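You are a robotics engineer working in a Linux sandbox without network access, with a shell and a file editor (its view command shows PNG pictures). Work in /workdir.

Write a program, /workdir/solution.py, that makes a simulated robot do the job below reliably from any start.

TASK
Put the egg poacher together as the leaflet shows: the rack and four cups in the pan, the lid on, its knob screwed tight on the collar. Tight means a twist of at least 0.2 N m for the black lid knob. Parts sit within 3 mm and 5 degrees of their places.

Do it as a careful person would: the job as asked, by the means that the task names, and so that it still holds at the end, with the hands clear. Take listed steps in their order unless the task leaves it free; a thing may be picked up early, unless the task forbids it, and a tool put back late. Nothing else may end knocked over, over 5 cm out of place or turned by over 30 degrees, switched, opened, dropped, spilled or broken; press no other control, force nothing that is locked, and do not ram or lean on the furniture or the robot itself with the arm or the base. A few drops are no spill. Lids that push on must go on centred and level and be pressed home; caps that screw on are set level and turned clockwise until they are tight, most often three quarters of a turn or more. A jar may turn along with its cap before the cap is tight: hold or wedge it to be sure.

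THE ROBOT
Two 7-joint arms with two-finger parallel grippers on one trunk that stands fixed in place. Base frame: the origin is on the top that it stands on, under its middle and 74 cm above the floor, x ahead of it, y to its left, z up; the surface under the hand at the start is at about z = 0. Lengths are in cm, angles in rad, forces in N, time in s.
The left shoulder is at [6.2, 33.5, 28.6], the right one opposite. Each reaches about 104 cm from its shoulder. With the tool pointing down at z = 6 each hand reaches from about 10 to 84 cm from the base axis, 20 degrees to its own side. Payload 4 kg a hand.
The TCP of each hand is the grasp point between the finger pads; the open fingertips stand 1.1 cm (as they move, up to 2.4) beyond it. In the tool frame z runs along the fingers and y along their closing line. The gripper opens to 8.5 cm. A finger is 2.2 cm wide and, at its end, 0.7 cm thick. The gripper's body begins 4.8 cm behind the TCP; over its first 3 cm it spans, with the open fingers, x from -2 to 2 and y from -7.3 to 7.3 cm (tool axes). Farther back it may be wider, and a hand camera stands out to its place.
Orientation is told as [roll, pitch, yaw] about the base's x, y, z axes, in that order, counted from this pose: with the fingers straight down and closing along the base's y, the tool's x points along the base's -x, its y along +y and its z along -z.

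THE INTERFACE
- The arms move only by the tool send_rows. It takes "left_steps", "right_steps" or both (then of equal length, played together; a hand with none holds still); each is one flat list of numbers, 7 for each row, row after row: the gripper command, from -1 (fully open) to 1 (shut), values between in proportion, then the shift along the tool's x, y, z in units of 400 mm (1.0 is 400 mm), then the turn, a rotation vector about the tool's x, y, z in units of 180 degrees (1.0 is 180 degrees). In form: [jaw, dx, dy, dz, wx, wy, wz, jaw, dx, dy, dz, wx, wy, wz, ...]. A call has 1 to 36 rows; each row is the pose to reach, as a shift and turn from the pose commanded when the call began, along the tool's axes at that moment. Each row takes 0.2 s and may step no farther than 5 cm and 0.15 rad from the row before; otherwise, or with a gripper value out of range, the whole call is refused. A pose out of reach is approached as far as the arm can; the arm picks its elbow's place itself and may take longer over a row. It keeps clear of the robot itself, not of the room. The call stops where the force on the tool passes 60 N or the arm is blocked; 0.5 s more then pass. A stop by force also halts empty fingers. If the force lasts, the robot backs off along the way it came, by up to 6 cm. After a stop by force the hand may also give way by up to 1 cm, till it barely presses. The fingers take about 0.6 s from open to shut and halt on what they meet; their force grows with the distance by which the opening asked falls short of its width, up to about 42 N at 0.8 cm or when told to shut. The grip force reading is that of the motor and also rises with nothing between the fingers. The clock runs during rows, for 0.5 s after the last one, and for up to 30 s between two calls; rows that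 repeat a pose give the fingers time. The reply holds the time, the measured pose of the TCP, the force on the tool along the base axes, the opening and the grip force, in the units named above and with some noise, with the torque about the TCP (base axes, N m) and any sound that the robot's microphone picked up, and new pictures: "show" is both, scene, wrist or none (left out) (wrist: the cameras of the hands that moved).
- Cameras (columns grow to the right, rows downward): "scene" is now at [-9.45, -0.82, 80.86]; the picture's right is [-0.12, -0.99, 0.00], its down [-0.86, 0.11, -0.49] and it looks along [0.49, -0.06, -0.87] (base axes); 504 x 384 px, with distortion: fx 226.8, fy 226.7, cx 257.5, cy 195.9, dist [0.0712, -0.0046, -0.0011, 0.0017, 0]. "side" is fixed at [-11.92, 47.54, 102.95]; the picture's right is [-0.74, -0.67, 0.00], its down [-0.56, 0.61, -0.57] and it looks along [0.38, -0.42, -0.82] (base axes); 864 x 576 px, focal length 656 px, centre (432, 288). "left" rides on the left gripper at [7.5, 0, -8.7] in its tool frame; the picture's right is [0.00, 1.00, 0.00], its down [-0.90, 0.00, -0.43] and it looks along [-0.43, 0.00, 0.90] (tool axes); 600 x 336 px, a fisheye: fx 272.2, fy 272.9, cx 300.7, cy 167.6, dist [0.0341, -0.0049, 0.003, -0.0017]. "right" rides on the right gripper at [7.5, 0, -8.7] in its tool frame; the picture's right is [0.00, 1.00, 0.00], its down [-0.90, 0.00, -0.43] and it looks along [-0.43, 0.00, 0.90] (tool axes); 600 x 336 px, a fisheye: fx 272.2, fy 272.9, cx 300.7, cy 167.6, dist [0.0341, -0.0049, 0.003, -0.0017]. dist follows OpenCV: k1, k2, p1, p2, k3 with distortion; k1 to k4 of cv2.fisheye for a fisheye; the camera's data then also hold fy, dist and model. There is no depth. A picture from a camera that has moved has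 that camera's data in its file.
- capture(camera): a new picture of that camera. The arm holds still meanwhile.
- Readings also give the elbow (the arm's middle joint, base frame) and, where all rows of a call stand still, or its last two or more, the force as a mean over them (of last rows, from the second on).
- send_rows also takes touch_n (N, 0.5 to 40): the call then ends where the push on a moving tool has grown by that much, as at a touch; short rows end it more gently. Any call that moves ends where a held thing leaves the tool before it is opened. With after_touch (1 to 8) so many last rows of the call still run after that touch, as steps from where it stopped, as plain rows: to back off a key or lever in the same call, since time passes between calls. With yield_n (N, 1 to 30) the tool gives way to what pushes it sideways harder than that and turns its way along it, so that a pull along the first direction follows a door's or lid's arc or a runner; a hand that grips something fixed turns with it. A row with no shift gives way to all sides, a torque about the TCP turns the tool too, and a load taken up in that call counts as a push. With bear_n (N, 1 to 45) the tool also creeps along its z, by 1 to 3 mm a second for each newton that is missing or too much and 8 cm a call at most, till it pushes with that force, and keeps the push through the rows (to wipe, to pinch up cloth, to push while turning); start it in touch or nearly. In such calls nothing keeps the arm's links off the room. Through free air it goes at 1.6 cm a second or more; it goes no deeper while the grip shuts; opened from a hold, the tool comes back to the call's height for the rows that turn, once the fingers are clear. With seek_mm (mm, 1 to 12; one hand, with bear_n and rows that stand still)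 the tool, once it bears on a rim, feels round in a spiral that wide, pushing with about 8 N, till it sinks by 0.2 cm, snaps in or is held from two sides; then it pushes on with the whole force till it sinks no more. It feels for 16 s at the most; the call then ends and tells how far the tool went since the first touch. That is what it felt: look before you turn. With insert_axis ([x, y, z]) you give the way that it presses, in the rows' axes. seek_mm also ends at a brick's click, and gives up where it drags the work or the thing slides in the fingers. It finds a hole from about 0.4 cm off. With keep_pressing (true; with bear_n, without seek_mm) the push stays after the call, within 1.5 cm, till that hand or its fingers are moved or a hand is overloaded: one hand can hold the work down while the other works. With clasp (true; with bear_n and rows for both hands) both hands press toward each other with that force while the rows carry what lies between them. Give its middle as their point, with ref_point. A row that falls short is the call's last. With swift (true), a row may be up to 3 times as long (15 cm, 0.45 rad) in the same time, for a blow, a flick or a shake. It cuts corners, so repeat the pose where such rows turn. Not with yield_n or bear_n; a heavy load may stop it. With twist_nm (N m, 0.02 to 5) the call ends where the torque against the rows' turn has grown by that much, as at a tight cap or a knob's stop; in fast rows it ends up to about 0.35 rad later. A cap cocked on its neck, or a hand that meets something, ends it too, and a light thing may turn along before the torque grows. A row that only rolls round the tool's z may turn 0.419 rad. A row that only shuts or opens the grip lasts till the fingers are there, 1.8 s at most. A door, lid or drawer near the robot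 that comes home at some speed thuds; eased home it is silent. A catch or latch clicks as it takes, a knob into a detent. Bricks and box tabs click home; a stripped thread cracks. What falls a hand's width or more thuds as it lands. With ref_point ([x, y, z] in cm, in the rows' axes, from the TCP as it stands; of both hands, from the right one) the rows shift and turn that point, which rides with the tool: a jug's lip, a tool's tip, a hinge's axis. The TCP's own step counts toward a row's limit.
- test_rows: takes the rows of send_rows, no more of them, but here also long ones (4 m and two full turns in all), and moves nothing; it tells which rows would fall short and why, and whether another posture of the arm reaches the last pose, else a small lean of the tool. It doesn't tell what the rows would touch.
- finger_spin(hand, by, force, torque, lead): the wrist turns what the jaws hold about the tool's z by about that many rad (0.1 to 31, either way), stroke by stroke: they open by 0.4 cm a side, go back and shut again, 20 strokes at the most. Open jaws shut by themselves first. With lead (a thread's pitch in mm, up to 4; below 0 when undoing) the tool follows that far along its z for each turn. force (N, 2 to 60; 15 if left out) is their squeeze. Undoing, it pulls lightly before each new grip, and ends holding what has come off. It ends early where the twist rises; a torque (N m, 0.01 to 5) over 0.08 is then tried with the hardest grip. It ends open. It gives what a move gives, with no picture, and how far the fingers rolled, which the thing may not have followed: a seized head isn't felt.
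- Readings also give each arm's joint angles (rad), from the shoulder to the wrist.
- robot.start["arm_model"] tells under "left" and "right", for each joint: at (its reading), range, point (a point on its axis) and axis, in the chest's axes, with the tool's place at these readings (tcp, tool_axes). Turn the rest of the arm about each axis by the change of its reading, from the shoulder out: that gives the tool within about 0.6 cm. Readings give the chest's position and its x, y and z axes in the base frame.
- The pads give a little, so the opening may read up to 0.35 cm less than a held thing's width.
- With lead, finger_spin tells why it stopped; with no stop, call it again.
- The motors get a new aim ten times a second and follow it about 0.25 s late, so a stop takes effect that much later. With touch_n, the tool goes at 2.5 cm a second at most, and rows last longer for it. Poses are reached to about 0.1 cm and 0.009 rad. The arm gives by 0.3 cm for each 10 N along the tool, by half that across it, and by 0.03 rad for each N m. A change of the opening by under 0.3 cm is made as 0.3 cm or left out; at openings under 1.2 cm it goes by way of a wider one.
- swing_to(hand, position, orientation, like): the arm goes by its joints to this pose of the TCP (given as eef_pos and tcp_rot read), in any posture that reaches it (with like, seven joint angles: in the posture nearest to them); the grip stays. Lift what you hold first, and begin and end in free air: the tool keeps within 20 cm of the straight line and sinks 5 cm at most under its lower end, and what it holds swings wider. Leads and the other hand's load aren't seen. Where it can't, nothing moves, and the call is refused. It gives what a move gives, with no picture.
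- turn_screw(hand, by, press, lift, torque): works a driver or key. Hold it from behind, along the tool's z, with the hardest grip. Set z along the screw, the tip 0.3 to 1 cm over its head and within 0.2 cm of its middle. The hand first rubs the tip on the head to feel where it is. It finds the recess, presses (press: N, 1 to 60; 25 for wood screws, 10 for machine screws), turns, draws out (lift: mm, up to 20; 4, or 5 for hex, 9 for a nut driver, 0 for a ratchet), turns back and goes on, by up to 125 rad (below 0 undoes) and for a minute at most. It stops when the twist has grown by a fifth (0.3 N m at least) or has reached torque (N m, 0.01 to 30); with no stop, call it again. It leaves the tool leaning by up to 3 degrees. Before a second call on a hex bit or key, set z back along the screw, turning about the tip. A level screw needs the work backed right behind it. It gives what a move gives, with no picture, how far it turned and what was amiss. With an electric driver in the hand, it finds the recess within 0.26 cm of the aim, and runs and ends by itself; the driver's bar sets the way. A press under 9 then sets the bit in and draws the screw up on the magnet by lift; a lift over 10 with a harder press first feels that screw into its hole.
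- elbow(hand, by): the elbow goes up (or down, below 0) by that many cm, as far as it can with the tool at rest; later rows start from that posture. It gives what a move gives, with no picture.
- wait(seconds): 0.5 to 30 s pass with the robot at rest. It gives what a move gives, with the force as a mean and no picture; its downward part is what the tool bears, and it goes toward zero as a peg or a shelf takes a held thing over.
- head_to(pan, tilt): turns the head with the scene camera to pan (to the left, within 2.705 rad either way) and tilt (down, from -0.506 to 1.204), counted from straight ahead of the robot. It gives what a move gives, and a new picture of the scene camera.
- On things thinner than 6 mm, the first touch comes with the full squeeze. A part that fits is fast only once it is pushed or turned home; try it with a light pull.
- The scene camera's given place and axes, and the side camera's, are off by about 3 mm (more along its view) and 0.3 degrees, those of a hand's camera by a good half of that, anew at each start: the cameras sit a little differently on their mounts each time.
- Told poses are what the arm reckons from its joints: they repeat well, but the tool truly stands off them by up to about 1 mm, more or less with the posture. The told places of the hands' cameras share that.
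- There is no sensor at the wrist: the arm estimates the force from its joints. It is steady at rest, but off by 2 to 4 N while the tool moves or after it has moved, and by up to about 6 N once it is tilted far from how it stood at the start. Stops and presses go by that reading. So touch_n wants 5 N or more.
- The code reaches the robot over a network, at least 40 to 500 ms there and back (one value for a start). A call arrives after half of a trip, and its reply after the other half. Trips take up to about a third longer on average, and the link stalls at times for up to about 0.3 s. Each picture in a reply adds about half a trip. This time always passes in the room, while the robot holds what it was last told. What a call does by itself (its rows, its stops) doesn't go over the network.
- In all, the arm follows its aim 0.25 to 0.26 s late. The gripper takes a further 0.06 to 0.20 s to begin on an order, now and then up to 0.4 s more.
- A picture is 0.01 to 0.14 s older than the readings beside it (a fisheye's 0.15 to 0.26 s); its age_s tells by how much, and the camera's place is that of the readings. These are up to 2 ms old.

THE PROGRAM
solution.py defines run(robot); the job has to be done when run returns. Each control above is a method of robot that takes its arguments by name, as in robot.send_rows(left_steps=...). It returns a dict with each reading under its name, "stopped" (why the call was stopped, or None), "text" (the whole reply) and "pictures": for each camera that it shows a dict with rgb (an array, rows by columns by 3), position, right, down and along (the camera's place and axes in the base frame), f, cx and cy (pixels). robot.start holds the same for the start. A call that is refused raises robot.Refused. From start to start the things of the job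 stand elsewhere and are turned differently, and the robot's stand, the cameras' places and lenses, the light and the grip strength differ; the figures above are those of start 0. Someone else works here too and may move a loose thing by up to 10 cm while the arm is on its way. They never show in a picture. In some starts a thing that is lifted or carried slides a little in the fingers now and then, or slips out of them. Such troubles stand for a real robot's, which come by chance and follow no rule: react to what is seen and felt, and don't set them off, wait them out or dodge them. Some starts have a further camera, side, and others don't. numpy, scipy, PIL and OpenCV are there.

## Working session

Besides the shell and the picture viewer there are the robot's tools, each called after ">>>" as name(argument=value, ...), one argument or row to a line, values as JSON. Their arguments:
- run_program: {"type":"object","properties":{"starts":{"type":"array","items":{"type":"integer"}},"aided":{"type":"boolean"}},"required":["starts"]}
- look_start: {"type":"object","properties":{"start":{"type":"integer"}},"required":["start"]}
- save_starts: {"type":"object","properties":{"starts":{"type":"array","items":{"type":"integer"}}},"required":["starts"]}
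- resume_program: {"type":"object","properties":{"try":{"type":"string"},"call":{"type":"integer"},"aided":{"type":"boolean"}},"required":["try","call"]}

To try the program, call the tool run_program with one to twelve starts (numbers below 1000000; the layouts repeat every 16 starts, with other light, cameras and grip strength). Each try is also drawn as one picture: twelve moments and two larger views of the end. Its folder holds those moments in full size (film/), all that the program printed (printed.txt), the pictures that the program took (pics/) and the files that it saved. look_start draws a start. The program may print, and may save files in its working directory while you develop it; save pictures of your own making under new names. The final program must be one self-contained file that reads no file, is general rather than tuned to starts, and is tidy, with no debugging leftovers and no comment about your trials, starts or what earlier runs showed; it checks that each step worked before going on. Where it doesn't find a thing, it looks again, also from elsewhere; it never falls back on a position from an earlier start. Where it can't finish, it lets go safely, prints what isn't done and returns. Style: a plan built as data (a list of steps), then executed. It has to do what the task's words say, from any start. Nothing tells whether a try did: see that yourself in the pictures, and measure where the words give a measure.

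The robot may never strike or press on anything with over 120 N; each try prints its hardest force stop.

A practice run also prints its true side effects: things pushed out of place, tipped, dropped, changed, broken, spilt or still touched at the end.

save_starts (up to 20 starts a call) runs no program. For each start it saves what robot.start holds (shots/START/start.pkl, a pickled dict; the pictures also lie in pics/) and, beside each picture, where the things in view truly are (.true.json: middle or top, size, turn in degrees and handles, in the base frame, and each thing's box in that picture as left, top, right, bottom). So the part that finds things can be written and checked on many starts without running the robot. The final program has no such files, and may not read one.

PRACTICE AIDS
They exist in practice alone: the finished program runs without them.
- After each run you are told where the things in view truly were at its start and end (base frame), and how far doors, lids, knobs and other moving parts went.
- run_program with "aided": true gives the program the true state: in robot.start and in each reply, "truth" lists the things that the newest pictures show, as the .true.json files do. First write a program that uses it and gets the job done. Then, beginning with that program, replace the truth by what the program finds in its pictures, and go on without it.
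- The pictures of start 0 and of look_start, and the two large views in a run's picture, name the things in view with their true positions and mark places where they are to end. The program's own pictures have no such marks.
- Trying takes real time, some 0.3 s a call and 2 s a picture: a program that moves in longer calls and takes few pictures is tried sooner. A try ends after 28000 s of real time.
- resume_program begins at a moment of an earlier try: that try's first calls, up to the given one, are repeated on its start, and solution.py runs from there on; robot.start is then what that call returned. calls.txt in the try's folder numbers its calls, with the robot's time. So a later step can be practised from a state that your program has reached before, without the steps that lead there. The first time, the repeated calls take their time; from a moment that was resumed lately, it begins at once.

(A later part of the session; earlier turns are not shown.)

```bash
cd /workdir; cat src/a_head.py src/b_arm.py
```

```text
"""Puts the egg poacher together: rack, four cups, lid, collar and knob, in the leaflet's order.

Lengths are in cm, angles in rad, forces in N; places are in the robot's base frame.
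"""
from contextlib import suppress
from dataclasses import dataclass, field, replace
from itertools import product

import cv2
import numpy as np
from scipy import ndimage
from scipy.spatial.distance import cdist
from scipy.spatial.transform import Rotation

UP = np.array([0.0, 0.0, 1.0])
TOOL_DOWN = np.diag([-1.0, 1.0, -1.0])
SIDES = ("left", "right")


class Setback(Exception):
    """Something did not go as meant; the step may look again and try anew."""


class Refusal(Setback):
    """The robot declined a call, and nothing has moved."""


# ---------------------------------------------------------------- geometry

def unit(v):
    return v / np.maximum(np.linalg.norm(v, axis=-1, keepdims=True), 1e-9)


def dot(a, b):
    return (a * b).sum(-1)


def wrap(angle, period=2 * np.pi):
    return (angle + period / 2) % period - period / 2


def around(count):
    return np.arange(count) * 2 * np.pi / count


def heading(angle):
    """The level unit vectors at these angles."""
    return np.stack([np.cos(angle), np.sin(angle), np.zeros_like(angle)], -1)


def turn(vector):
    return Rotation.from_rotvec(vector).as_matrix()


def spin(angle):
    return turn(np.multiply.outer(angle, UP))


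def tool_axes(yaw, lean=0.0):
    """The tool pointing down, leaning about its closing line, then turned about the upright."""
    return spin(yaw) @ turn(np.multiply.outer(lean, [0.0, 1.0, 0.0])) @ TOOL_DOWN


def apart(a, b):
    """The level distance between places."""
    return np.linalg.norm(np.asarray(a)[..., :2] - np.asarray(b)[..., :2], axis=-1)


def cast(eye, points, height):
    """Where the lines of sight to these points cross a level plane."""
    rays = points - eye
    return eye + rays * (height - eye[2]) / rays[..., 2:]


@dataclass(eq=False)
class Pose:
    """A place with axes, or a batch of them."""
    at: np.ndarray
    axes: np.ndarray = field(default_factory=lambda: np.eye(3))

    @staticmethod
    def stack(poses):
        return Pose(np.array([p.at for p in poses], float), np.array([p.axes for p in poses]))

    def __getitem__(self, index):
        return Pose(self.at[index], self.axes[index])

    def __matmul__(self, other):
        return Pose(self.at + dot(self.axes, other.at[..., None, :]), self.axes @ other.axes)

    def inverse(self):
        axes = self.axes.swapaxes(-1, -2)
        return Pose(-dot(axes, self.at[..., None, :]), axes)

    def place(self, points):
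        return np.asarray(points) @ self.axes.swapaxes(-1, -2) + self.at[..., None, :]

    def own(self, point):
        """A point, told in these axes."""
        return self.inverse().place([point])[..., 0, :]

    def shifted(self, by):
        return Pose(self.at + by, self.axes)

    def level(self, height):
        return Pose(np.array([*self.at[:2], height]), spin(self.yaw))

    def turn_to(self, other):
        """The rotation vector, in base axes, that takes these axes to the other's."""
        return Rotation.from_matrix(other.axes @ self.axes.swapaxes(-1, -2)).as_rotvec()

    @property
    def yaw(self):
        return np.arctan2(self.axes[..., 1, 0], self.axes[..., 0, 0])

    @property
    def tilt(self):
        return np.arccos(np.clip(self.axes[..., 2, 2], -1, 1))
# ---------------------------------------------------------------- the robot's shape and reach

WIDEST = 8.5
PAD_HALF = 1.1
PAD_THICKNESS = 0.7
CAMERA = Pose(np.array([7.5, 0.0, -8.7]), turn([0.0, -0.445, 0.0]) @ spin(np.pi / 2))
PARKED = np.array([0.0, -0.35, 0.0, 1.05, 0.0, 1.8, 0.0])
SWIVELS = (0.0, -0.3, 0.3, -0.65, 0.65, -1.0, 1.0)

# Bulk is told as balls: rows of x, y, z and radius.
MAST = np.array([[0, 0, 2.5, 5.7], [-9.5, 0, 84, 11]]
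                + [[x, 0, 11, 3.7] for x in (-8, -4.5, -1, 2, 5)]
                + [[-0.25 * (z - 13), 0, z, 3.0] for z in range(16, 76, 4)])
PALM = np.array([[0, 0, -6.8, 2.8], [0, 0, -10, 4.1], [0, 0, -13.5, 4.1], [0, 0, -17, 4.1], [0, 0, -21, 4.1],
                 [0, 0, -25.5, 4.6], [0, -4.8, -7.3, 2.3], [0, 4.8, -7.3, 2.3], [-4.6, 0, -10.5, 3.0],
                 [5.0, -2.6, -15, 2.7], [5.0, 2.6, -15, 2.7], [7.8, 0, -9.8, 2.3]])
NOTHING = np.zeros((0, 4))


def tip_reach(opening):
    """How far the fingertips stand beyond the TCP."""
    return np.interp(opening, [1.5, 4.0, 5.5, 7.0, WIDEST], [2.44, 2.23, 2.01, 1.63, 1.09])


def hand_balls(opening):
    """The hand's bulk in its tool frame."""
    finger = [(-0.55, 0.35, 0.65, 0.7), (0.55, 0.35, 0.65, 0.7), (0, 0.5, 2.1, 1.25), (0, 0.9, 3.7, 1.5),
              (0, 1.2, 5.6, 2.0)]
    return np.vstack([PALM, [[x, side * (opening / 2 + out), tip_reach(opening) - back, radius]
                             for side in (-1, 1) for x, out, back, radius in finger]])


def moved(balls, pose):
    centres = pose.place(balls[:, :3])
    return np.concatenate([centres, np.broadcast_to(balls[:, 3:], (*centres.shape[:-1], 1))], -1)


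def bottom(balls):
    return (balls[..., 2] - balls[..., 3]).min(-1)


def angle_about(axis, a, b):
    return np.arctan2(dot(np.cross(a, b), axis), dot(a, b) - dot(a, axis) * dot(b, axis))


class Arm:
    """One arm's kinematics. Postures come in batches, one to a row."""

    def __init__(self, model, chest):
        self.zero = np.array(model["at"])
        self.limits = np.array(model["range"]) + [0.1, -0.1]
        self.points = chest.place(model["point"])
        self.axes = unit(np.array(model["axis"]) @ chest.axes.T)
        self.tool = chest @ Pose(np.array(model["tcp"]), Rotation.from_matrix(model["tool_axes"]).as_matrix().T)
        self.shoulder = np.array([*self.points[0, :2], self.points[1, 2]])
        self.base = np.array([[*self.shoulder[:2], z, 5.3] for z in (2, 7, 12, 17, 22)])
        self.lengths = np.linalg.norm(np.diff([*self.points[1::2], self.tool.at], axis=0), axis=1)

    def forward(self, q):
        """The tool's pose, and a point on each joint's axis and its direction."""
        link, points, axes = Pose(np.zeros((len(q), 3)), np.tile(np.eye(3), (len(q), 1, 1))), [], []
        for point, axis, angle in zip(self.points, self.axes, (q - self.zero).T):
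            points.append(link.axes @ point + link.at)
            axes.append(link.axes @ axis)
            turned = link.axes @ turn(np.outer(angle, axis))
            link = Pose(points[-1] - turned @ point, turned)
        return link @ self.tool, np.stack(points, 1), np.stack(axes, 1)

    def follow(self, q, goal, rounds=4):
        """The postures that reach the goal with the least joint motion, as rows do, and which of them do."""
        for _ in range(rounds):
            tool, points, axes = self.forward(q)
            miss = np.hstack([(goal.at - tool.at) / 30, tool.turn_to(goal)])
            rates = np.concatenate([np.cross(axes, tool.at[:, None] - points) / 30, axes], 2)
            q = q + (rates @ np.linalg.solve(rates.swapaxes(1, 2) @ rates + 1e-4 * np.eye(6), miss[..., None]))[..., 0]
        return q, np.linalg.norm(miss, axis=1) < 0.005

    def within(self, q):
        return ((q > self.limits[:, 0]) & (q < self.limits[:, 1])).all(1)

    def solve(self, goal, swivel):
        """Postures for the goals with the elbow swivelled so far from the top, and which of them are real."""
        upper, fore, hand = self.lengths
        reach = goal.at - hand * goal.axes[..., 2] - self.shoulder
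        line = unit(reach)
        side = unit(np.cross(UP, line))
        out = np.cross(line, side) * np.cos(swivel)[:, None] + side * np.sin(swivel)[:, None]
        bend = np.arccos(np.clip((dot(reach, reach) - upper ** 2 - fore ** 2) / (2 * upper * fore), -1, 0.99))
        rise = np.arctan2(fore * np.sin(bend), upper + fore * np.cos(bend))[:, None]
        elbow = line * np.cos(rise) + out * np.sin(rise)
        q = np.zeros((len(line), 7))
        q[:, 0] = np.arctan2(elbow[:, 1], elbow[:, 0]) * np.sign(self.axes[0, 2])
        q[:, 1], q[:, 3], q[:, 5] = np.arccos(elbow[:, 2]), bend, 1.0
        _, points, axes = self.forward(q)
        q[:, 2] = angle_about(axes[:, 2], points[:, 5] - points[:, 4], line)
        tool, points, axes = self.forward(q)
        q[:, 4] = angle_about(axes[:, 4], tool.axes[..., 2], goal.axes[..., 2])
        q[:, 5] = np.arccos(np.clip(dot(unit(points[:, 5] - points[:, 4]), goal.axes[..., 2]), -1, 1))
        tool, _, axes = self.forward(q)
        q[:, 6] = angle_about(axes[:, 6], tool.axes[..., 0], goal.axes[..., 0])
        q, real = self.follow(q, goal)
        flipped = wrap(q * [1, -1, 1, 1, 1, 1, 1] + [np.pi, 0, np.pi, 0, 0, 0, 0])
        q = np.where(np.abs(wrap(q[:, 2:3])) < 2.0, wrap(q), flipped)
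        return q, real & self.within(q)

    def balls(self, q, carried):
        """The bulk of upper arm, forearm and hand; `carried` is the hand's own, with its load."""
        tool, points, axes = self.forward(q)
        shoulder, elbow, wrist = points[:, 1], points[:, 3], points[:, 5]

        def hinge(i, half, radius):
            return [(points[:, i] + way * half * axes[:, i], radius) for way in (-1, 1)]

        def limb(a, b, *spots):
            return [(a + share * (b - a), radius) for share, radius in spots]

        upper = hinge(1, 2.8, 5.4) + limb(shoulder, elbow, (0.2, 6.3), (0.36, 5.4), (0.5, 5), (0.64, 5.4), (0.8, 6.3))
        fore = (hinge(3, 2.8, 5.4) + limb(elbow, wrist, (0.24, 5.8), (0.43, 4.8), (0.62, 4.2), (0.8, 4.8))
                + hinge(5, 2.0, 4.4))
        limbs = [np.stack([np.c_[at, np.full(len(q), radius)] for at, radius in part], 1) for part in (upper, fore)]
        return *limbs, moved(carried, tool)
```

```bash
cd /workdir; cat src/c_room.py src/d_view.py
```

```text
# ---------------------------------------------------------------- keeping clear of things

ROBOT_GAP = 1.2
ROOM_GAP = 3.0
LEAST_ROOM_GAP = 0.8
PART_GAP = 0.4
CLOSE = 3.0
SILL_DEPTH = 8.0
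LEAFLET_WIDTH, LEAFLET_HEIGHT, LEAFLET_LEAN = 42.0, 26.5, 0.35


@dataclass
class Room:
    """The mat, with a wall along its right and far edges, and the leaflet that stands on it."""
    right: float
    left: float
    near: float
    far: float
    leaflet: np.ndarray

    def on_mat(self, points, margin):
        x, y = points[..., 0], points[..., 1]
        return np.minimum.reduce([y - self.right, self.left - y, x - self.near, self.far - x]) > margin

    def from_leaflet(self, points):
        x, y, z = np.moveaxis(points - self.leaflet, -1, 0)
        gaps = [z * np.sin(LEAFLET_LEAN) - x * np.cos(LEAFLET_LEAN), np.abs(y) - LEAFLET_WIDTH / 2, z - LEAFLET_HEIGHT]
        return np.linalg.norm(np.maximum(gaps, 0), axis=0)

    def leaflet_balls(self):
        return np.array([[*(self.leaflet + [z * np.tan(LEAFLET_LEAN) + 2, y, z]), 3.5]
                         for y in np.linspace(-20, 20, 11) for z in np.linspace(0, LEAFLET_HEIGHT - 1, 8)])

    def from_furniture(self, points):
        x, y, _ = np.moveaxis(points, -1, 0)
        return np.minimum.reduce([self.from_leaflet(points), y - self.right, self.far - SILL_DEPTH - x])


def clearance(balls, posts):
    """How far each set of balls stays out of the posts, which are upright cylinders: rows of x, y, top and radius."""
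    least = np.full(balls.shape[:-1], np.inf)
    for x, y, top, radius in posts:
        gaps = np.array([apart(balls, [x, y]) - radius, balls[..., 2] - top])
        least = np.minimum(least, np.hypot(*np.maximum(gaps, 0)) + np.minimum(gaps.max(0), 0))
    return (least - balls[..., 3]).min(-1)


@dataclass
class Space:
    """What one arm has to keep clear of."""
    arm: Arm
    carried: np.ndarray
    room: Room
    robot: np.ndarray
    posts: np.ndarray
    floor: float = -3.0
    hand_gap: float = ROOM_GAP

    def slack(self, q):
        """By how much each posture keeps more than the gaps asked; below zero it comes too near."""
        upper, fore, hand = self.arm.balls(q, self.carried)
        balls = np.concatenate([upper, fore, hand], 1)
        centres, radii = balls[..., :3], balls[..., 3]
        robot = cdist(centres.reshape(-1, 3), self.robot[:, :3]) - self.robot[:, 3]
        room_gaps = np.repeat([ROOM_GAP, self.hand_gap], [upper.shape[1] + fore.shape[1], hand.shape[1]])
        gaps = [robot.min(1).reshape(radii.shape) - radii - ROBOT_GAP,
                self.room.from_furniture(centres) - radii - room_gaps,
                hand[..., 2] - hand[..., 3] - self.floor,
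                clearance(hand, self.posts)[:, None] - PART_GAP]
        own = np.concatenate([upper, np.broadcast_to(self.arm.base, (len(q), *self.arm.base.shape))], 1)
        own_gap = np.linalg.norm(hand[:, :, None, :3] - own[:, None, :, :3], axis=-1) - own[:, None, :, 3]
        gaps.append(own_gap.min(2) - hand[..., 3] - ROBOT_GAP)
        return np.minimum.reduce([gap.min(1) for gap in gaps])

    def postures(self, goals, rise):
        """Ways to be at one of the goals and go straight up from it: (goal's index, posture on top, cost)."""
        index = np.flatnonzero(bottom(moved(PALM, goals)) > PART_GAP)
        index, swivel = np.repeat(index, len(SWIVELS)), np.tile(SWIVELS, len(index))
        q, good = self.arm.solve(goals[index], swivel)
        slack = np.full(len(q), CLOSE)
        for height in np.linspace(0, rise, int(np.ceil(rise / 4)) + 1):
            index, swivel, q, slack = index[good], swivel[good], q[good], slack[good]
            if not len(q):
                return index, q, slack
            q, good = self.arm.follow(q, goals[index].shifted(height * UP))
            slack = np.minimum(slack, self.slack(q))
            good &= self.arm.within(q) & (slack > 0)
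        cramped = np.maximum(0.3 - np.minimum(q - self.arm.limits[:, 0], self.arm.limits[:, 1] - q), 0).sum(1)
        cost = 0.8 * np.abs(swivel) + 0.6 * (CLOSE - slack) + 3 * cramped
        return index[good], q[good], cost[good]


class Router:
    """Finds a way for the joints between two postures. A load may sway by no more than the angle given."""

    def __init__(self, space, start, goal, sway):
        self.space, self.arm, self.start, self.goal, self.sway = space, space.arm, start, goal, sway
        self.least = min(space.slack(np.array([start, goal])).min(), 0) - 0.05
        self.random = np.random.default_rng(0)

    def passable(self, starts, ends):
        """The indices of those joint-space lines that stay clear, sink little and keep to the sway."""
        lines = np.arange(len(starts))
        for step in (0.2, 0.04):
            if len(lines):
                share = np.linspace(0, 1, int(np.abs(ends - starts)[lines].max() / step) + 2)[:, None]
                q = (starts[lines, None] * (1 - share) + ends[lines, None] * share).reshape(-1, 7)
                tool = self.arm.forward(q)[0]
                at, upward = tool.at.reshape(len(lines), -1, 3), tool.axes[:, 2].reshape(len(lines), -1, 3)
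                good = np.linalg.norm(at - at[:, :1] * (1 - share) - at[:, -1:] * share, axis=-1).max(1) < 17
                good &= at[..., 2].min(1) > np.minimum(at[:, 0, 2], at[:, -1, 2]) - 4
                good &= dot(upward, upward[:, :1]).min(1) >= np.cos(self.sway)
                lines = lines[good & (self.space.slack(q).reshape(len(lines), -1).min(1) > self.least)]
        return lines

    def stops_between(self, tips, spread):
        """Free postures scattered between two sets. Under a load they keep the tool's tilt."""
        a, b = (self.random.choice(postures, 100) for postures in tips)
        q = a + self.random.random((100, 1)) * (b - a)
        noise = self.random.normal(0, spread, q.shape)
        if self.sway < np.pi:
            tool, first = self.arm.forward(q)[0], self.arm.forward(self.start[None])[0][0]
            axes = spin(tool.yaw - first.yaw + noise[:, 3]) @ first.axes
            q = self.arm.follow(q, Pose(tool.at + 25 * noise[:, :3], axes))[0]
        else:
            q = q + noise
        return q[self.arm.within(q) & (self.space.slack(q) > 0)]

    def shortened(self, path):
        """The stops of a path after its first, without those that can be skipped."""
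        if len(path) < 2:
            return []
        farthest = 1 + self.passable(np.array([path[0]] * (len(path) - 1)), np.array(path[1:])).max(initial=0)
        return [path[farthest], *self.shortened(path[farthest:])]

    def route(self):
        """The postures to swing through, or None. Paths grow from both ends till some of them meet."""
        outward, homeward = [[self.start]], [[self.goal]]
        for spread in np.linspace(0.2, 0.65, 13):
            tips = [np.array([path[-1] for path in paths]) for paths in (outward, homeward)]
            a, b = np.divmod(np.argsort(cdist(*tips), axis=None)[:60], len(homeward))
            joined = [outward[a[k]] + homeward[b[k]][::-1] for k in self.passable(tips[0][a], tips[1][b])]
            if joined:
                return self.shortened(min(joined, key=lambda path: np.abs(np.diff(path, axis=0)).sum() + len(path)))
            stops = self.stops_between(tips, spread)
            for paths, ends in zip((outward, homeward), tips):
                nearest = cdist(stops, ends).argmin(1)
                paths += [paths[nearest[k]] + [stops[k]] for k in self.passable(ends[nearest], stops)]
        return None
# ---------------------------------------------------------------- pictures

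STEEL, DARK, ORANGE, EITHER = range(4)
PALE, BLACK, WARM = range(3)


def blocked(eye, points, balls):
    """Which points are hidden from the eye behind any of these balls."""
    rays, centres = points - eye, balls[:, :3] - eye
    length = np.linalg.norm(rays, axis=-1, keepdims=True)
    along = rays / length @ centres.T
    return ((along > 0) & (along < length) & (dot(centres, centres) - along ** 2 < balls[:, 3] ** 2)).any(-1)


class View:
    """One picture, told in channels that count from the mat's colour, and what may hide things in it."""

    def __init__(self, picture, balls, mount=None):
        self.camera = picture
        told = Pose(np.array(picture["position"]), np.array([picture[way] for way in ("right", "down", "along")]).T)
        self.eye = told @ mount if mount else told
        self.balls = balls[np.linalg.norm(balls[:, :3] - self.eye.at, axis=1) > balls[:, 3]]
        self.held = None
        rgb = cv2.GaussianBlur(np.asarray(picture["rgb"], np.float32), (0, 0), 0.7)
        red, green, blue = np.moveaxis(rgb / self.mat_colour(rgb), -1, 0)
        self.size = red.shape
        grey, warmth = (red + green + blue) / 3, (red - blue) / (red + blue + 0.1)
        self.channels = np.dstack([4 * (red - blue), -1.5 * grey, red + green - 2 * blue])
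        self.shades = np.dstack([warmth, grey])

    @staticmethod
    def mat_colour(rgb):
        colours = cv2.GaussianBlur(rgb, (0, 0), 2)[::4, ::4].reshape(-1, 3)
        colours = colours[colours[:, 2] > 0.5 * np.median(colours[:, 2]) + 10]
        blueness = colours[:, 2] / (colours[:, 0] + 10)
        return np.median(colours[blueness >= np.percentile(blueness, 92)], axis=0)

    def project(self, points):
        x, y, z = np.moveaxis((points - self.eye.at) @ self.eye.axes, -1, 0)
        camera = self.camera
        if camera.get("model") == "fisheye":
            radius = np.maximum(np.hypot(x, y), 1e-9)
            angle = np.arctan2(radius, z)
            scale = angle * np.polyval([*camera["dist"][::-1], 1], angle ** 2) / radius
            x, y = x * scale, y * scale
        else:
            x, y = x / np.maximum(z, 1e-2), y / np.maximum(z, 1e-2)
            k1, k2, p1, p2, k3 = camera.get("dist", np.zeros(5))
            r2 = np.minimum(x * x + y * y, 4.0)
            scale = 1 + r2 * (k1 + r2 * (k2 + r2 * k3))
            x, y = (x * scale + 2 * p1 * x * y + p2 * (r2 + 2 * x * x),
                    y * scale + 2 * p2 * x * y + p1 * (r2 + 2 * y * y))
        return np.stack([camera["f"] * x + camera["cx"], camera.get("fy", camera["f"]) * y + camera["cy"]], -1) - 0.5

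    def shows(self, points, through_load=False):
        """Which points lie in the picture with neither the robot nor its load in front."""
        pixels, rays = self.project(points), points - self.eye.at
        seen = ((pixels > 3) & (pixels < np.array(self.size[::-1]) - 4)).all(-1)
        seen &= unit(rays) @ self.eye.axes[:, 2] > np.cos(1.03)
        seen[seen] = ~blocked(self.eye.at, points[seen], self.balls)
        if self.held and not through_load:
            for height, inner, outer in self.held.kind.looks.screens:
                middle, axis = self.held.pose.place([height * UP])[0], self.held.pose.axes[:, 2]
                share = (middle - self.eye.at) @ axis / np.minimum(rays @ axis, -1e-6)
                off = np.linalg.norm(self.eye.at + share[..., None] * rays - middle, axis=-1)
                seen &= (share > 1) | (off < inner) | (off > outer)
        return seen

    def sample(self, image, pixels):
        return cv2.remap(image, pixels.astype(np.float32), None, cv2.INTER_CUBIC, borderMode=cv2.BORDER_REPLICATE)

    def colours(self, points):
        return self.sample(self.channels, self.project(points))

    def distance_from(self, contours):
        """How many pixels each pixel lies from the nearest of these polygons."""
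        drawn = cv2.polylines(np.ones(self.size, np.uint8), [line for line in contours if line is not None], True, 0)
        return np.minimum(cv2.distanceTransform(drawn, cv2.DIST_L2, 3), 1e3)

    def chart(self, cells):
        """The tones of a level grid of points, each from 0 on the bare mat to 1, and which points are seen."""
        seen = self.shows(cells)
        warmth, grey = np.moveaxis(self.sample(self.shades, self.project(cells)), -1, 0)
        pale = np.clip((warmth - 0.015) / 0.11, 0, 1)
        bare = seen * (1.01 - pale) + 1e-6
        light = ndimage.gaussian_filter(grey * bare, 8) / ndimage.gaussian_filter(bare, 8) + 1e-3
        return np.clip([pale, (0.9 - grey / light) / 0.45, (warmth - 0.22) / 0.25], 0, 1), seen


# ---------------------------------------------------------------- fitting outlines to edges

FAINT = 0.05


@dataclass(frozen=True)
class Rim:
    """The outline of a turned shape, by the (radius, height) of its corners; of a hole, with `way` -1.

    It counts only while the eye's elevation, told as its sine, lies within `seen_from`.
    """
    channel: int
    corners: tuple
    count: int
    centre: tuple = (0.0, 0.0, 0.0)
    way: float = 1.0
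    seen_from: tuple = (-1.0, 1.0)

    def edge(self, eye):
        """Points, the ways along the outline and out of the channel's stuff, and which points the eye sees on it."""
        radii, heights = np.repeat(self.corners, self.count, axis=0).T
        radial = np.tile(heading(around(self.count)), (len(self.corners), 1))
        points, along = radii[:, None] * radial + heights[:, None] * UP, np.cross(UP, radial)
        out = unit(np.cross(along, points - (eye - self.centre)[..., None, :]))
        out *= np.sign(dot(out, radial))[..., None]
        extent = np.max([radius * apart(out, [0, 0]) + height * out[..., 2] for radius, height in self.corners], axis=0)
        elevation, (low, high) = unit(eye)[..., 2:], self.seen_from
        outmost = (extent < dot(out, points) + 1e-3) & (elevation >= low) & (elevation <= high)
        return self.centre + points, along, self.way * out, outmost


@dataclass(frozen=True)
class Bar:
    """One side of a straight bar of this radius; `out` points roughly to that side."""
    channel: int
    ends: tuple
    out: tuple
    radius: float = 0.0
    count: int = 6

    def edge(self, eye):
        start, end = np.array(self.ends)
        points = np.linspace(start, end, self.count)
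        along = np.tile(unit(end - start), (self.count, 1))
        out = unit(np.cross(along, points - eye))
        out *= np.sign(out @ self.out)[:, None]
        return points + self.radius * out, along, out, np.ones(self.count, bool)


def with_either(falls):
    return np.dstack([falls, np.hypot(falls[..., STEEL], falls[..., DARK]) / 1.5])


@dataclass
class Trace:
    """An outline laid over a picture: its visible points, and how steeply each channel falls across it."""
    points: np.ndarray
    across: np.ndarray
    steps: np.ndarray
    fall: np.ndarray
    share: float

    @staticmethod
    def of(view, outline, pose, reach, through_load=False):
        edges = [piece.edge(pose.own(view.eye.at)) for piece in outline]
        points, along, out, outmost = (np.concatenate(part) for part in zip(*edges))
        channels = np.repeat([piece.channel for piece in outline], [len(edge[0]) for edge in edges])
        points = pose.place(points)
        seen = outmost & view.shows(points, through_load)
        if seen.sum() < 8:
            return None
        points, along, out, channels = points[seen], along[seen], out[seen], channels[seen]
        pixels = view.project(points)
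        along, out = (view.project(points + 0.02 * way @ pose.axes.T) - pixels for way in (along, out))
        across = unit(along[:, ::-1] * [1, -1])
        across *= np.where(dot(across, out) < 0, -1, 1)[:, None]
        steps = np.arange(-reach - 2, reach + 2.1, 0.5)
        lines = view.sample(view.channels, pixels[:, None] + steps[:, None] * across[:, None])
        falls = with_either(-2 * ndimage.gaussian_filter1d(lines, 1.4, axis=1, order=1, mode="nearest"))
        return Trace(points, across, steps[3:-3], falls[np.arange(len(points)), 3:-3, channels], seen[outmost].mean())

    def offsets(self, reach):
        """How far out, in pixels, the likeliest edge lies at each point, and whether there is one."""
        before, middle, after = self.fall[:, :-2], self.fall[:, 1:-1], self.fall[:, 2:]
        peaks = (middle > before) & (middle >= after) & (middle > FAINT)
        merit = peaks * np.sqrt(np.clip(middle, 0, 0.5)) * np.exp(-0.5 * (self.steps[1:-1] / reach) ** 2)
        best = np.arange(len(merit)), merit.argmax(1)
        between = (before[best] - after[best]) / np.minimum(before[best] - 2 * middle[best] + after[best], -1e-9)
        return self.steps[1:-1][best[1]] + 0.25 * np.clip(between, -1, 1), peaks[best]


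@dataclass
class Fit:
    """A fitted pose and its level uncertainty, `doubt`.

    `shown` is the share of its outline in sight, `support` the share of that on edges, `closeness` how exactly so.
    """
    pose: Pose
    shown: float = 0.0
    support: float = 0.0
    closeness: float = 0.0
    doubt: float = np.inf


def best_of(fits):
    return max(fits, key=lambda found: found.support)


def fit(view, outline, guess, leeway, axes=np.eye(3), reaches=(8, 5, 3, 2, 2), through_load=False):
    """Moves an outline onto the picture's edges. `leeway` tells how far it may shift and turn along `axes`."""
    leeway, change = np.array(leeway, float), np.zeros(6)

    def posed(change):
        return Pose(guess.at + axes @ (leeway * change)[:3], turn(axes @ (leeway * change)[3:]) @ guess.axes)

    for reach in reaches:
        pose = posed(change)
        trace = Trace.of(view, outline, pose, reach, through_load)
        if trace is None:
            return Fit(guess)
        offsets, found = trace.offsets(reach)
        own, pixels = pose.inverse().place(trace.points), view.project(trace.points)
        rates = np.stack([dot(view.project(posed(change + 0.01 * way).place(own)) - pixels, trace.across) / 0.01
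                          for way in np.eye(6)], 1)
        step = np.zeros(6)
        for scale in (reach, reach / 2, reach / 3, reach / 4):
            weights = found / (1 + ((offsets - rates @ step) / scale) ** 2) ** 2
            normal = rates.T * weights @ rates + np.eye(6)
            step = np.linalg.solve(normal, rates.T @ (weights * offsets) - change)
        change = change + step
    spread = axes @ (np.linalg.inv(normal) * np.outer(leeway, leeway))[:3, :3] @ axes.T
    close = found * np.maximum(1 - np.abs(offsets - rates @ step) / 1.5, 0)
    doubt = np.sqrt(np.linalg.eigvalsh(spread[:2, :2])[-1])
    return Fit(posed(change), trace.share, np.mean(close > 0), np.mean(close), doubt)


def camera_mount(view, opening):
    """How a hand's camera truly sits on its mount, judged by where it sees the open finger pads."""
    tip, half, pads = tip_reach(opening) - 0.02, 1.035, []
    for side in (-1, 1):
        inner, outer = side * (opening / 2 - 0.01), side * (opening / 2 + 0.71)
        pads += [Bar(DARK, ((-half, inner, tip - 0.5), (-half, inner, tip - 3.0)), (-1, -side, 0), count=12),
                 Bar(DARK, ((-0.7, inner, tip), (0.7, inner, tip)), (0, -side, 1), count=12),
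                 Bar(DARK, ((1.1, inner + side * 0.15, tip - 0.28), (1.1, outer - side * 0.15, tip - 0.28)), UP),
                 Bar(DARK, ((half, outer, tip - 0.4), (half, outer, tip - 0.9)), (0, side, 0))]
    tool = view.eye @ CAMERA.inverse()
    guesses = tool.place(0.2 * np.vstack([np.zeros(3), np.eye(3), -np.eye(3)]))
    found = best_of(fit(view, pads, Pose(at, tool.axes), [0.2, 0.2, 0.2, 0, 0, 0], reaches=(6, 4, 2, 2))
                    for at in guesses)
    return replace(found, pose=Pose((tool.at - found.pose.at) @ view.eye.axes))
```

```bash
cd /workdir; cat src/e_parts.py src/g_hand.py
```

```text
# ---------------------------------------------------------------- the parts

@dataclass(frozen=True)
class Grip:
    """A way to pinch a part at `contact` above its foot, with the fingertips `depth` below that.

    It goes across the part's middle, or with an `offset` round a wall that stands on these `sides` of it.
    """
    width: float
    opening: float
    release: float
    contact: float
    depth: float
    leans: tuple
    offset: float = 0.0
    sides: tuple = tuple(around(24)[:12])
    slant: float = 0.0
    squeeze: float = 0.0

    def frames(self):
        """The places of contact in the part's frame, each with its y axis along the closing line."""
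        side, flip = np.array(list(product(self.sides, (np.pi / 2, -np.pi / 2)))).T
        axes = spin(side) @ turn([0.0, self.slant, 0.0]) @ spin(flip)
        return Pose(self.offset * heading(side) + self.contact * UP, axes)

    def tools(self, depth):
        """The tool's pose in such a frame for each lean, with the contact in the middle of the pads."""
        lean = np.array(self.leans)
        axes, slope = tool_axes(0 * lean, lean), np.maximum(np.abs(lean), 1e-3)
        side_edge = depth * np.tan(slope)
        end_edge = np.minimum(depth / np.tan(slope), 2 * PAD_HALF / np.cos(slope) - side_edge)
        way = np.where(lean < 0, 1.0, -1.0)[:, None]
        corner = -depth * UP - way * np.outer((end_edge - side_edge) / 2, [1, 0, 0])
        return Pose(corner - way * PAD_HALF * axes[..., 0] - tip_reach(self.width) * axes[..., 2], axes)


@dataclass(frozen=True)
class Looks:
    """How a part shows in pictures, told in its own frame.

    `bands` are rings at `height`: (inner radius, outer radius, tone, how much of that tone they hold).
    `marks` are where the picture changes on the way round; they tell its yaw, which repeats every `period`.
    `screens` are the flat rings by which it hides other things: (height, inner radius, outer radius).
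    """
    outline: tuple
    height: float
    bands: tuple
    screens: tuple = ()
    marks: tuple = ()
    period: float = 0.0

    @property
    def turns(self):
        """Whether the outline itself shows the yaw."""
        return 0 < self.period < 2 * np.pi


@dataclass(frozen=True)
class Kind:
    """A kind of part. Its bulk is told as upright cylinders: (x, top, radius), in its own frame.

    It is seated with `grip`. The `rough_grips` only serve to set it down where and how that grip can take it.
    """
    name: str
    count: int
    looks: Looks
    bulk: tuple
    grip: Grip = None
    rough_grips: tuple = ()
    onto: str = None
    seats: tuple = ()
    topples: bool = False

    @property
    def radius(self):
        return self.bulk[0][2]

    @property
    def top(self):
        return max(top for _, top, _ in self.bulk)

    def balls(self):
        size = min(self.radius / 2, 1.4)
        ring = (self.radius - size + 0.2) * heading(around(int(2 + 2.2 * self.radius))) + size * UP
        return np.c_[ring, np.full(len(ring), size)]

    def dip(self, tilt):
        """How far it reaches below the middle of its foot when it is tilted so."""
        corners = [(0, 0), *(corner for rim in self.looks.outline for corner in rim.corners)]
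        return np.max([radius * np.sin(tilt) - height * np.cos(tilt) for radius, height in corners], axis=0)


def turned_seats(height, count):
    return tuple(Pose(height * UP, spin(yaw)) for yaw in around(count))


SLIGHT = (0.0, -0.15, 0.15, -0.3, 0.3)
FAIR = (*SLIGHT, -0.45, 0.45, -0.6, 0.6)
STEEP = (*FAIR, -0.75, 0.75, -0.87, 0.9, 1.02)
HOLES = np.pi / 4 + around(4)
HOLE_CIRCLE = 5.3
TAB_CIRCLE = 3.15

RACK_GRIP = Grip(width=1.6, opening=3.8, release=3.0, contact=2.0, depth=1.0, leans=SLIGHT)
LID_GRIP = Grip(width=0.55, opening=2.8, release=2.2, contact=5.6, depth=0.9, leans=SLIGHT)
COLLAR_GRIP = Grip(width=4.0, opening=5.6, release=5.2, contact=0.4, depth=0.32, leans=SLIGHT)
KNOB_GRIP = Grip(width=3.55, opening=5.2, release=4.8, contact=2.05, depth=1.45, leans=SLIGHT)
LENGTH_GRIP = Grip(width=2.8, opening=4.4, release=4.0, contact=1.4, depth=1.1, leans=FAIR,
                   sides=(0.0,), slant=np.pi / 2)
TAB_GRIP = Grip(width=0.45, opening=2.2, release=1.3, contact=3.9, depth=0.75, leans=SLIGHT[:3],
                offset=TAB_CIRCLE, sides=(0.0,))
WALL_GRIP = Grip(width=0.75, opening=2.4, release=2.0, contact=2.75, depth=0.9, leans=SLIGHT,
                 offset=3.05, sides=tuple(around(8)[1:]), slant=0.5)
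FLANGE_GRIP = Grip(width=6.65, opening=WIDEST, release=WIDEST, contact=2.75, depth=1.3, leans=STEEP, squeeze=6.0)
CUP_GRIPS = (FLANGE_GRIP, WALL_GRIP, replace(TAB_GRIP, contact=4.2, depth=0.5, leans=SLIGHT))

HANDLES = (*(Bar(DARK, ((end * 13.1, -1.5, 4.1), (end * 13.1, 1.5, 4.1)), (side, 0, 0), 0.43, 8)
             for end, side in product((-1, 1), repeat=2)),
           *(Bar(DARK, ((end * 11.2, leg * 2.78, 3.7), (end * 12.2, leg * 2.78, 3.7)), (0, side, 0), 0.43, 4)
             for end, leg, side in product((-1, 1), repeat=3)))
PAN = Looks((Rim(STEEL, ((10.26, 5.56),), 90), *HANDLES),
            5.5, ((0, 3.5, PALE, 1), (3.5, 7, PALE, 1), (8, 9.8, PALE, 1), (11, 12.5, PALE, 0.05)),
            marks=tuple(product((-12.4, -11.9, -11.4, 11.4, 11.9, 12.4), (-3.2, -2.35, 2.35, 3.2), (3.7,))),
            period=np.pi)
RACK = Looks((Rim(STEEL, ((9.9, 0.2),), 90),
              *(Rim(EITHER, ((3.18, 0.2),), 24, HOLE_CIRCLE * heading(yaw)) for yaw in HOLES)),
             0.2, ((0, 2, PALE, 0.95), (3.5, 7, PALE, 0.3), (8.6, 9.6, PALE, 0.95), (10.5, 11.5, PALE, 0.05)),
             screens=((0.1, 0, 10.1),),
             marks=tuple(HOLE_CIRCLE * heading(yaw) + 3.18 * heading(yaw + side * angle) + 0.2 * UP
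                         for yaw, side, angle in product(HOLES, (-1, 1), (1.2, 1.6, 2.0, 2.4))), period=np.pi / 2)
LID = Looks((Rim(STEEL, ((10.45, 0.78),), 120), Rim(STEEL, ((9.56, 0.93),), 30, way=-1)),
            0.9, ((3, 8.5, PALE, 0.2), (9.5, 10.4, PALE, 0.8), (11.2, 12.2, PALE, 0)),
            screens=((0.6, 9.0, 10.8),))
CUP = Looks((Rim(ORANGE, ((3.48, 2.88), (3.48, 2.68), (2.14, 0)), 60),),
            2.8, ((0, 2, WARM, 1), (2, 3.3, WARM, 1), (4.5, 5.5, WARM, 0.05)),
            screens=((2.8, 0, 3.7), (1.2, 0, 2.9), (0, 0, 2.4)),
            marks=tuple(product((2.95, 3.15, 3.35), (-0.88, 0.88), np.linspace(2.88, 4.6, 4))), period=2 * np.pi)
COLLAR = Looks((Rim(EITHER, ((2.07, 0.58),), 48, seen_from=(0, 1)), Rim(DARK, ((0.29, 0.9),), 24, seen_from=(0.35, 1)),
                Rim(EITHER, ((2.07, 0),), 48, seen_from=(-1, 0)), Rim(DARK, ((0.29, 0),), 24, seen_from=(-1, -0.35)),
                Rim(EITHER, ((2.07, 0.58), (2.07, 0)), 48, seen_from=(-0.6, 0.6))),
               0.6, ((0.5, 1.7, PALE, 0.95), (0.5, 1.7, BLACK, 0), (2.7, 3.7, PALE, 0.05)),
               screens=((0.3, 0, 2.3),))
KNOB = Looks((Rim(DARK, ((1.68, 2.7), (1.7, 1.52), (1.12, 0)), 48),),
             2.3, ((0, 1.4, BLACK, 0.95), (2.8, 3.8, BLACK, 0.05), (2.8, 3.8, PALE, 0)),
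             screens=((2.6, 0, 2.0), (1.3, 0, 2.0), (0, 0, 1.4)))

KINDS = {kind.name: kind for kind in (
    Kind("pan", 1, PAN, ((0, 5.6, 10.4), (-10.8, 5.4, 3.9), (10.8, 5.4, 3.9))),
    Kind("rack", 1, RACK, ((0, 0.2, 9.9), (0, 2.8, 0.8)), RACK_GRIP, (replace(RACK_GRIP, leans=FAIR),),
         "pan", turned_seats(4.4, 4)),
    Kind("lid", 1, LID, ((0, 3.0, 10.4), (0, 4.4, 8.0), (0, 6.5, 0.3)), LID_GRIP, (replace(LID_GRIP, leans=FAIR),),
         "pan", turned_seats(4.9, 24)),
    Kind("cup", 4, CUP, ((0, 2.9, 3.5), (TAB_CIRCLE, 4.6, 0.9)), TAB_GRIP, CUP_GRIPS,
         "rack", tuple(Pose(HOLE_CIRCLE * heading(yaw) - 2.3 * UP, spin(yaw)) for yaw in HOLES), topples=True),
    Kind("collar", 1, COLLAR, ((0, 0.9, 2.05),), COLLAR_GRIP, (replace(COLLAR_GRIP, opening=5.2, leans=STEEP),),
         "lid", turned_seats(4.4, 24), topples=True),
    Kind("knob", 1, KNOB, ((0, 2.8, 1.75),), KNOB_GRIP, (replace(KNOB_GRIP, opening=4.5, leans=STEEP), LENGTH_GRIP),
         "lid", turned_seats(5.7, 24), topples=True),
)}
# Anything small on the mat, such as the collar on its edge, whose faces then mirror the mat.
SPECK = Kind("speck", 0, Looks((), 2.0, ((0, 1.4, BLACK, 0.6), (0, 1.4, PALE, 0.3), (2.8, 3.8, BLACK, 0),
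                                         (2.8, 3.8, PALE, 0.05))), ((0, 4.1, 2.05),))

# A loose part stands upright on the mat. Of a stray one it is only known where it was last.
LOOSE, STRAY, HELD, PLACED = "loose", "stray", "held", "placed"


@dataclass(eq=False)
class Part:
    kind: Kind
    pose: Pose
    state: str = LOOSE

    @property
    def middle(self):
        return self.pose.place([self.kind.looks.height * UP])[0]

    def contour(self, view):
        """The polygon that the part fills in a picture, or None if it is out of sight."""
        points = self.pose.place(self.kind.looks.outline[0].edge(self.pose.own(view.eye.at))[0])
        return cv2.convexHull(view.project(points).round().astype(np.int32)) if view.shows(points).any() else None

    def posts(self):
        tops = self.pose.place([[x, 0, top] for x, top, _ in self.kind.bulk])
        radii = np.array(self.kind.bulk)[:, 2]
        return np.c_[tops[:, :2], np.maximum(tops[:, 2], self.pose.at[2]) + radii * np.sin(self.pose.tilt), radii]

    def grasps(self, grip):
        """A list of the tool's poses in the part's frame. Grips across it come from above, however it lies."""
        frames = grip.frames()
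        if grip.offset:
            return [tool for frame in frames for tool in frame @ grip.tools(grip.depth)]
        upward, across = self.pose.axes[2], frames.axes[..., 1]
        ahead = unit(np.cross(across, upward))
        frames = Pose(frames.at, np.stack([ahead, across, np.cross(ahead, across)], -1))
        lower_finger = (grip.opening / 2 + PAD_THICKNESS) * np.abs(across @ upward)
        depths = np.minimum(grip.contact * upward[2] + self.kind.dip(self.pose.tilt) - lower_finger - 0.08, grip.depth)
        return [tool for frame, depth in zip(frames, depths) if depth > max(0.7 * depths.max(), 0.15)
                for tool in frame @ grip.tools(depth)]
# ---------------------------------------------------------------- driving the hands

class Rig:
    """The robot's controls and its newest readings."""

    def __init__(self, robot):
        self.robot = robot
        self.state = dict(robot.start)
        self.cameras = list(robot.start["pictures"])

    def call(self, control, **arguments):
        try:
            reply = getattr(self.robot, control)(**arguments)
        except self.robot.Refused as refusal:
            raise Refusal(str(refusal)) from refusal
        self.state.update(reply)
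        return reply

    def rest(self):
        self.call("wait", seconds=0.5)

    def picture(self, camera):
        return self.call("capture", camera=camera)["pictures"][camera]


@dataclass
class Load:
    """A held part, and the tool's pose in that part's frame."""
    part: Part
    grip: Grip
    grasp: Pose

    def balls(self):
        return np.vstack([hand_balls(self.grip.release), moved(self.part.kind.balls(), self.grasp.inverse())])


class Hand:
    def __init__(self, rig, side):
        self.rig, self.side = rig, side
        chest = Pose(np.array(rig.state["chest position"]), np.array(rig.state["chest axes"]).T)
        self.arm = Arm(rig.state["arm_model"][side], chest)
        self.asked = self.width
        self.mount = Fit(Pose(np.zeros(3)), support=0.65)
        self.load = None

    def reading(self, name):
        return np.array(self.rig.state[f"{self.side}_{name}"], float)

    @property
    def pose(self):
        turned = Rotation.from_euler("xyz", self.reading("tcp_rot")).as_matrix()
        return Pose(self.reading("eef_pos"), turned @ TOOL_DOWN)

    @property
    def posture(self):
        return self.reading("joint angles")

    @property
    def width(self):
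        return float(self.reading("gripper_width"))

    def balls(self):
        return self.load.balls() if self.load else hand_balls(self.width)

    def bulk(self, postures=None):
        """The balls of the whole arm, as it stands or in all of these postures."""
        postures = self.posture[None] if postures is None else postures
        limbs = self.arm.balls(postures, hand_balls(self.width))
        return np.vstack([self.arm.base, *(limb.reshape(-1, 4) for limb in limbs)])

    def holds(self, grip):
        return -0.25 < self.width - grip.width < 0.4

    def move(self, control, **arguments):
        """Makes a move, keeps track of the load and tells why the move was stopped, if it met something."""
        stopped = self.rig.call(control, **arguments)["stopped"] or ""
        if self.load:
            part = self.load.part
            part.pose = self.pose @ self.load.grasp.inverse()
            if not self.holds(self.load.grip):
                self.load, part.pose, part.state = None, part.pose.level(0.0), STRAY
                raise Setback(f"the {part.kind.name} slipped out of the fingers")
        return "" if "left the tool" in stopped else stopped

    def rows(self, count, shift=np.zeros(3), twist=np.zeros(3), **guards):
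        """Even rows to a shift and a turn in the tool's own axes."""
        jaw = np.clip(1 - 2 * self.asked / WIDEST, -1, 1)
        steps = [float(value) for k in range(1, count + 1)
                 for value in (jaw, *(shift * k / count / 40), *(twist * k / count / np.pi))]
        return self.move("send_rows", **{f"{self.side}_steps": steps}, **guards)

    def jaws(self, opening):
        self.asked = opening
        self.rows(1)

    def line(self, goal, stride=3.0, **guards):
        """Goes straight to the goal. With a guard it tells whether something stopped it."""
        bearable = np.linalg.norm(self.reading("wrist_force")) + 10
        for _ in range(3):
            start = self.pose
            shift, twist = start.axes.T @ (goal.at - start.at), start.axes.T @ start.turn_to(goal)
            count = min(int(max(np.linalg.norm(shift) / stride, np.linalg.norm(twist) / 0.1)) + 1, 36)
            stopped = self.rows(count, shift, twist, **guards)
            if stopped and guards:
                return True
            if np.linalg.norm(self.pose.at - goal.at) < 0.6 and np.linalg.norm(self.pose.turn_to(goal)) < 0.05:
                return False
            if stopped or np.linalg.norm(self.reading("wrist_force")) > bearable:
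                break
        raise Setback(f"the {self.side} hand fell short of its goal. {stopped}")

    def roll(self, angle, stride, **guards):
        """Turns clockwise about the tool's own axis, and tells whether something stopped it."""
        return bool(self.rows(int(abs(angle) / stride) + 1, twist=angle * UP, **guards))

    def swing(self, posture):
        tool = self.arm.forward(posture[None])[0][0]
        angles = Rotation.from_matrix(tool.axes @ TOOL_DOWN).as_euler("xyz")
        for _ in range(2):
            stopped = self.move("swing_to", hand=self.side, position=tool.at.tolist(), orientation=angles.tolist(),
                                like=posture.tolist())
            if np.linalg.norm(self.pose.at - tool.at) < 1.5 and np.linalg.norm(self.pose.turn_to(tool)) < 0.1:
                return
            if stopped:
                break
        raise Setback(f"the {self.side} arm did not arrive. {stopped}")
```

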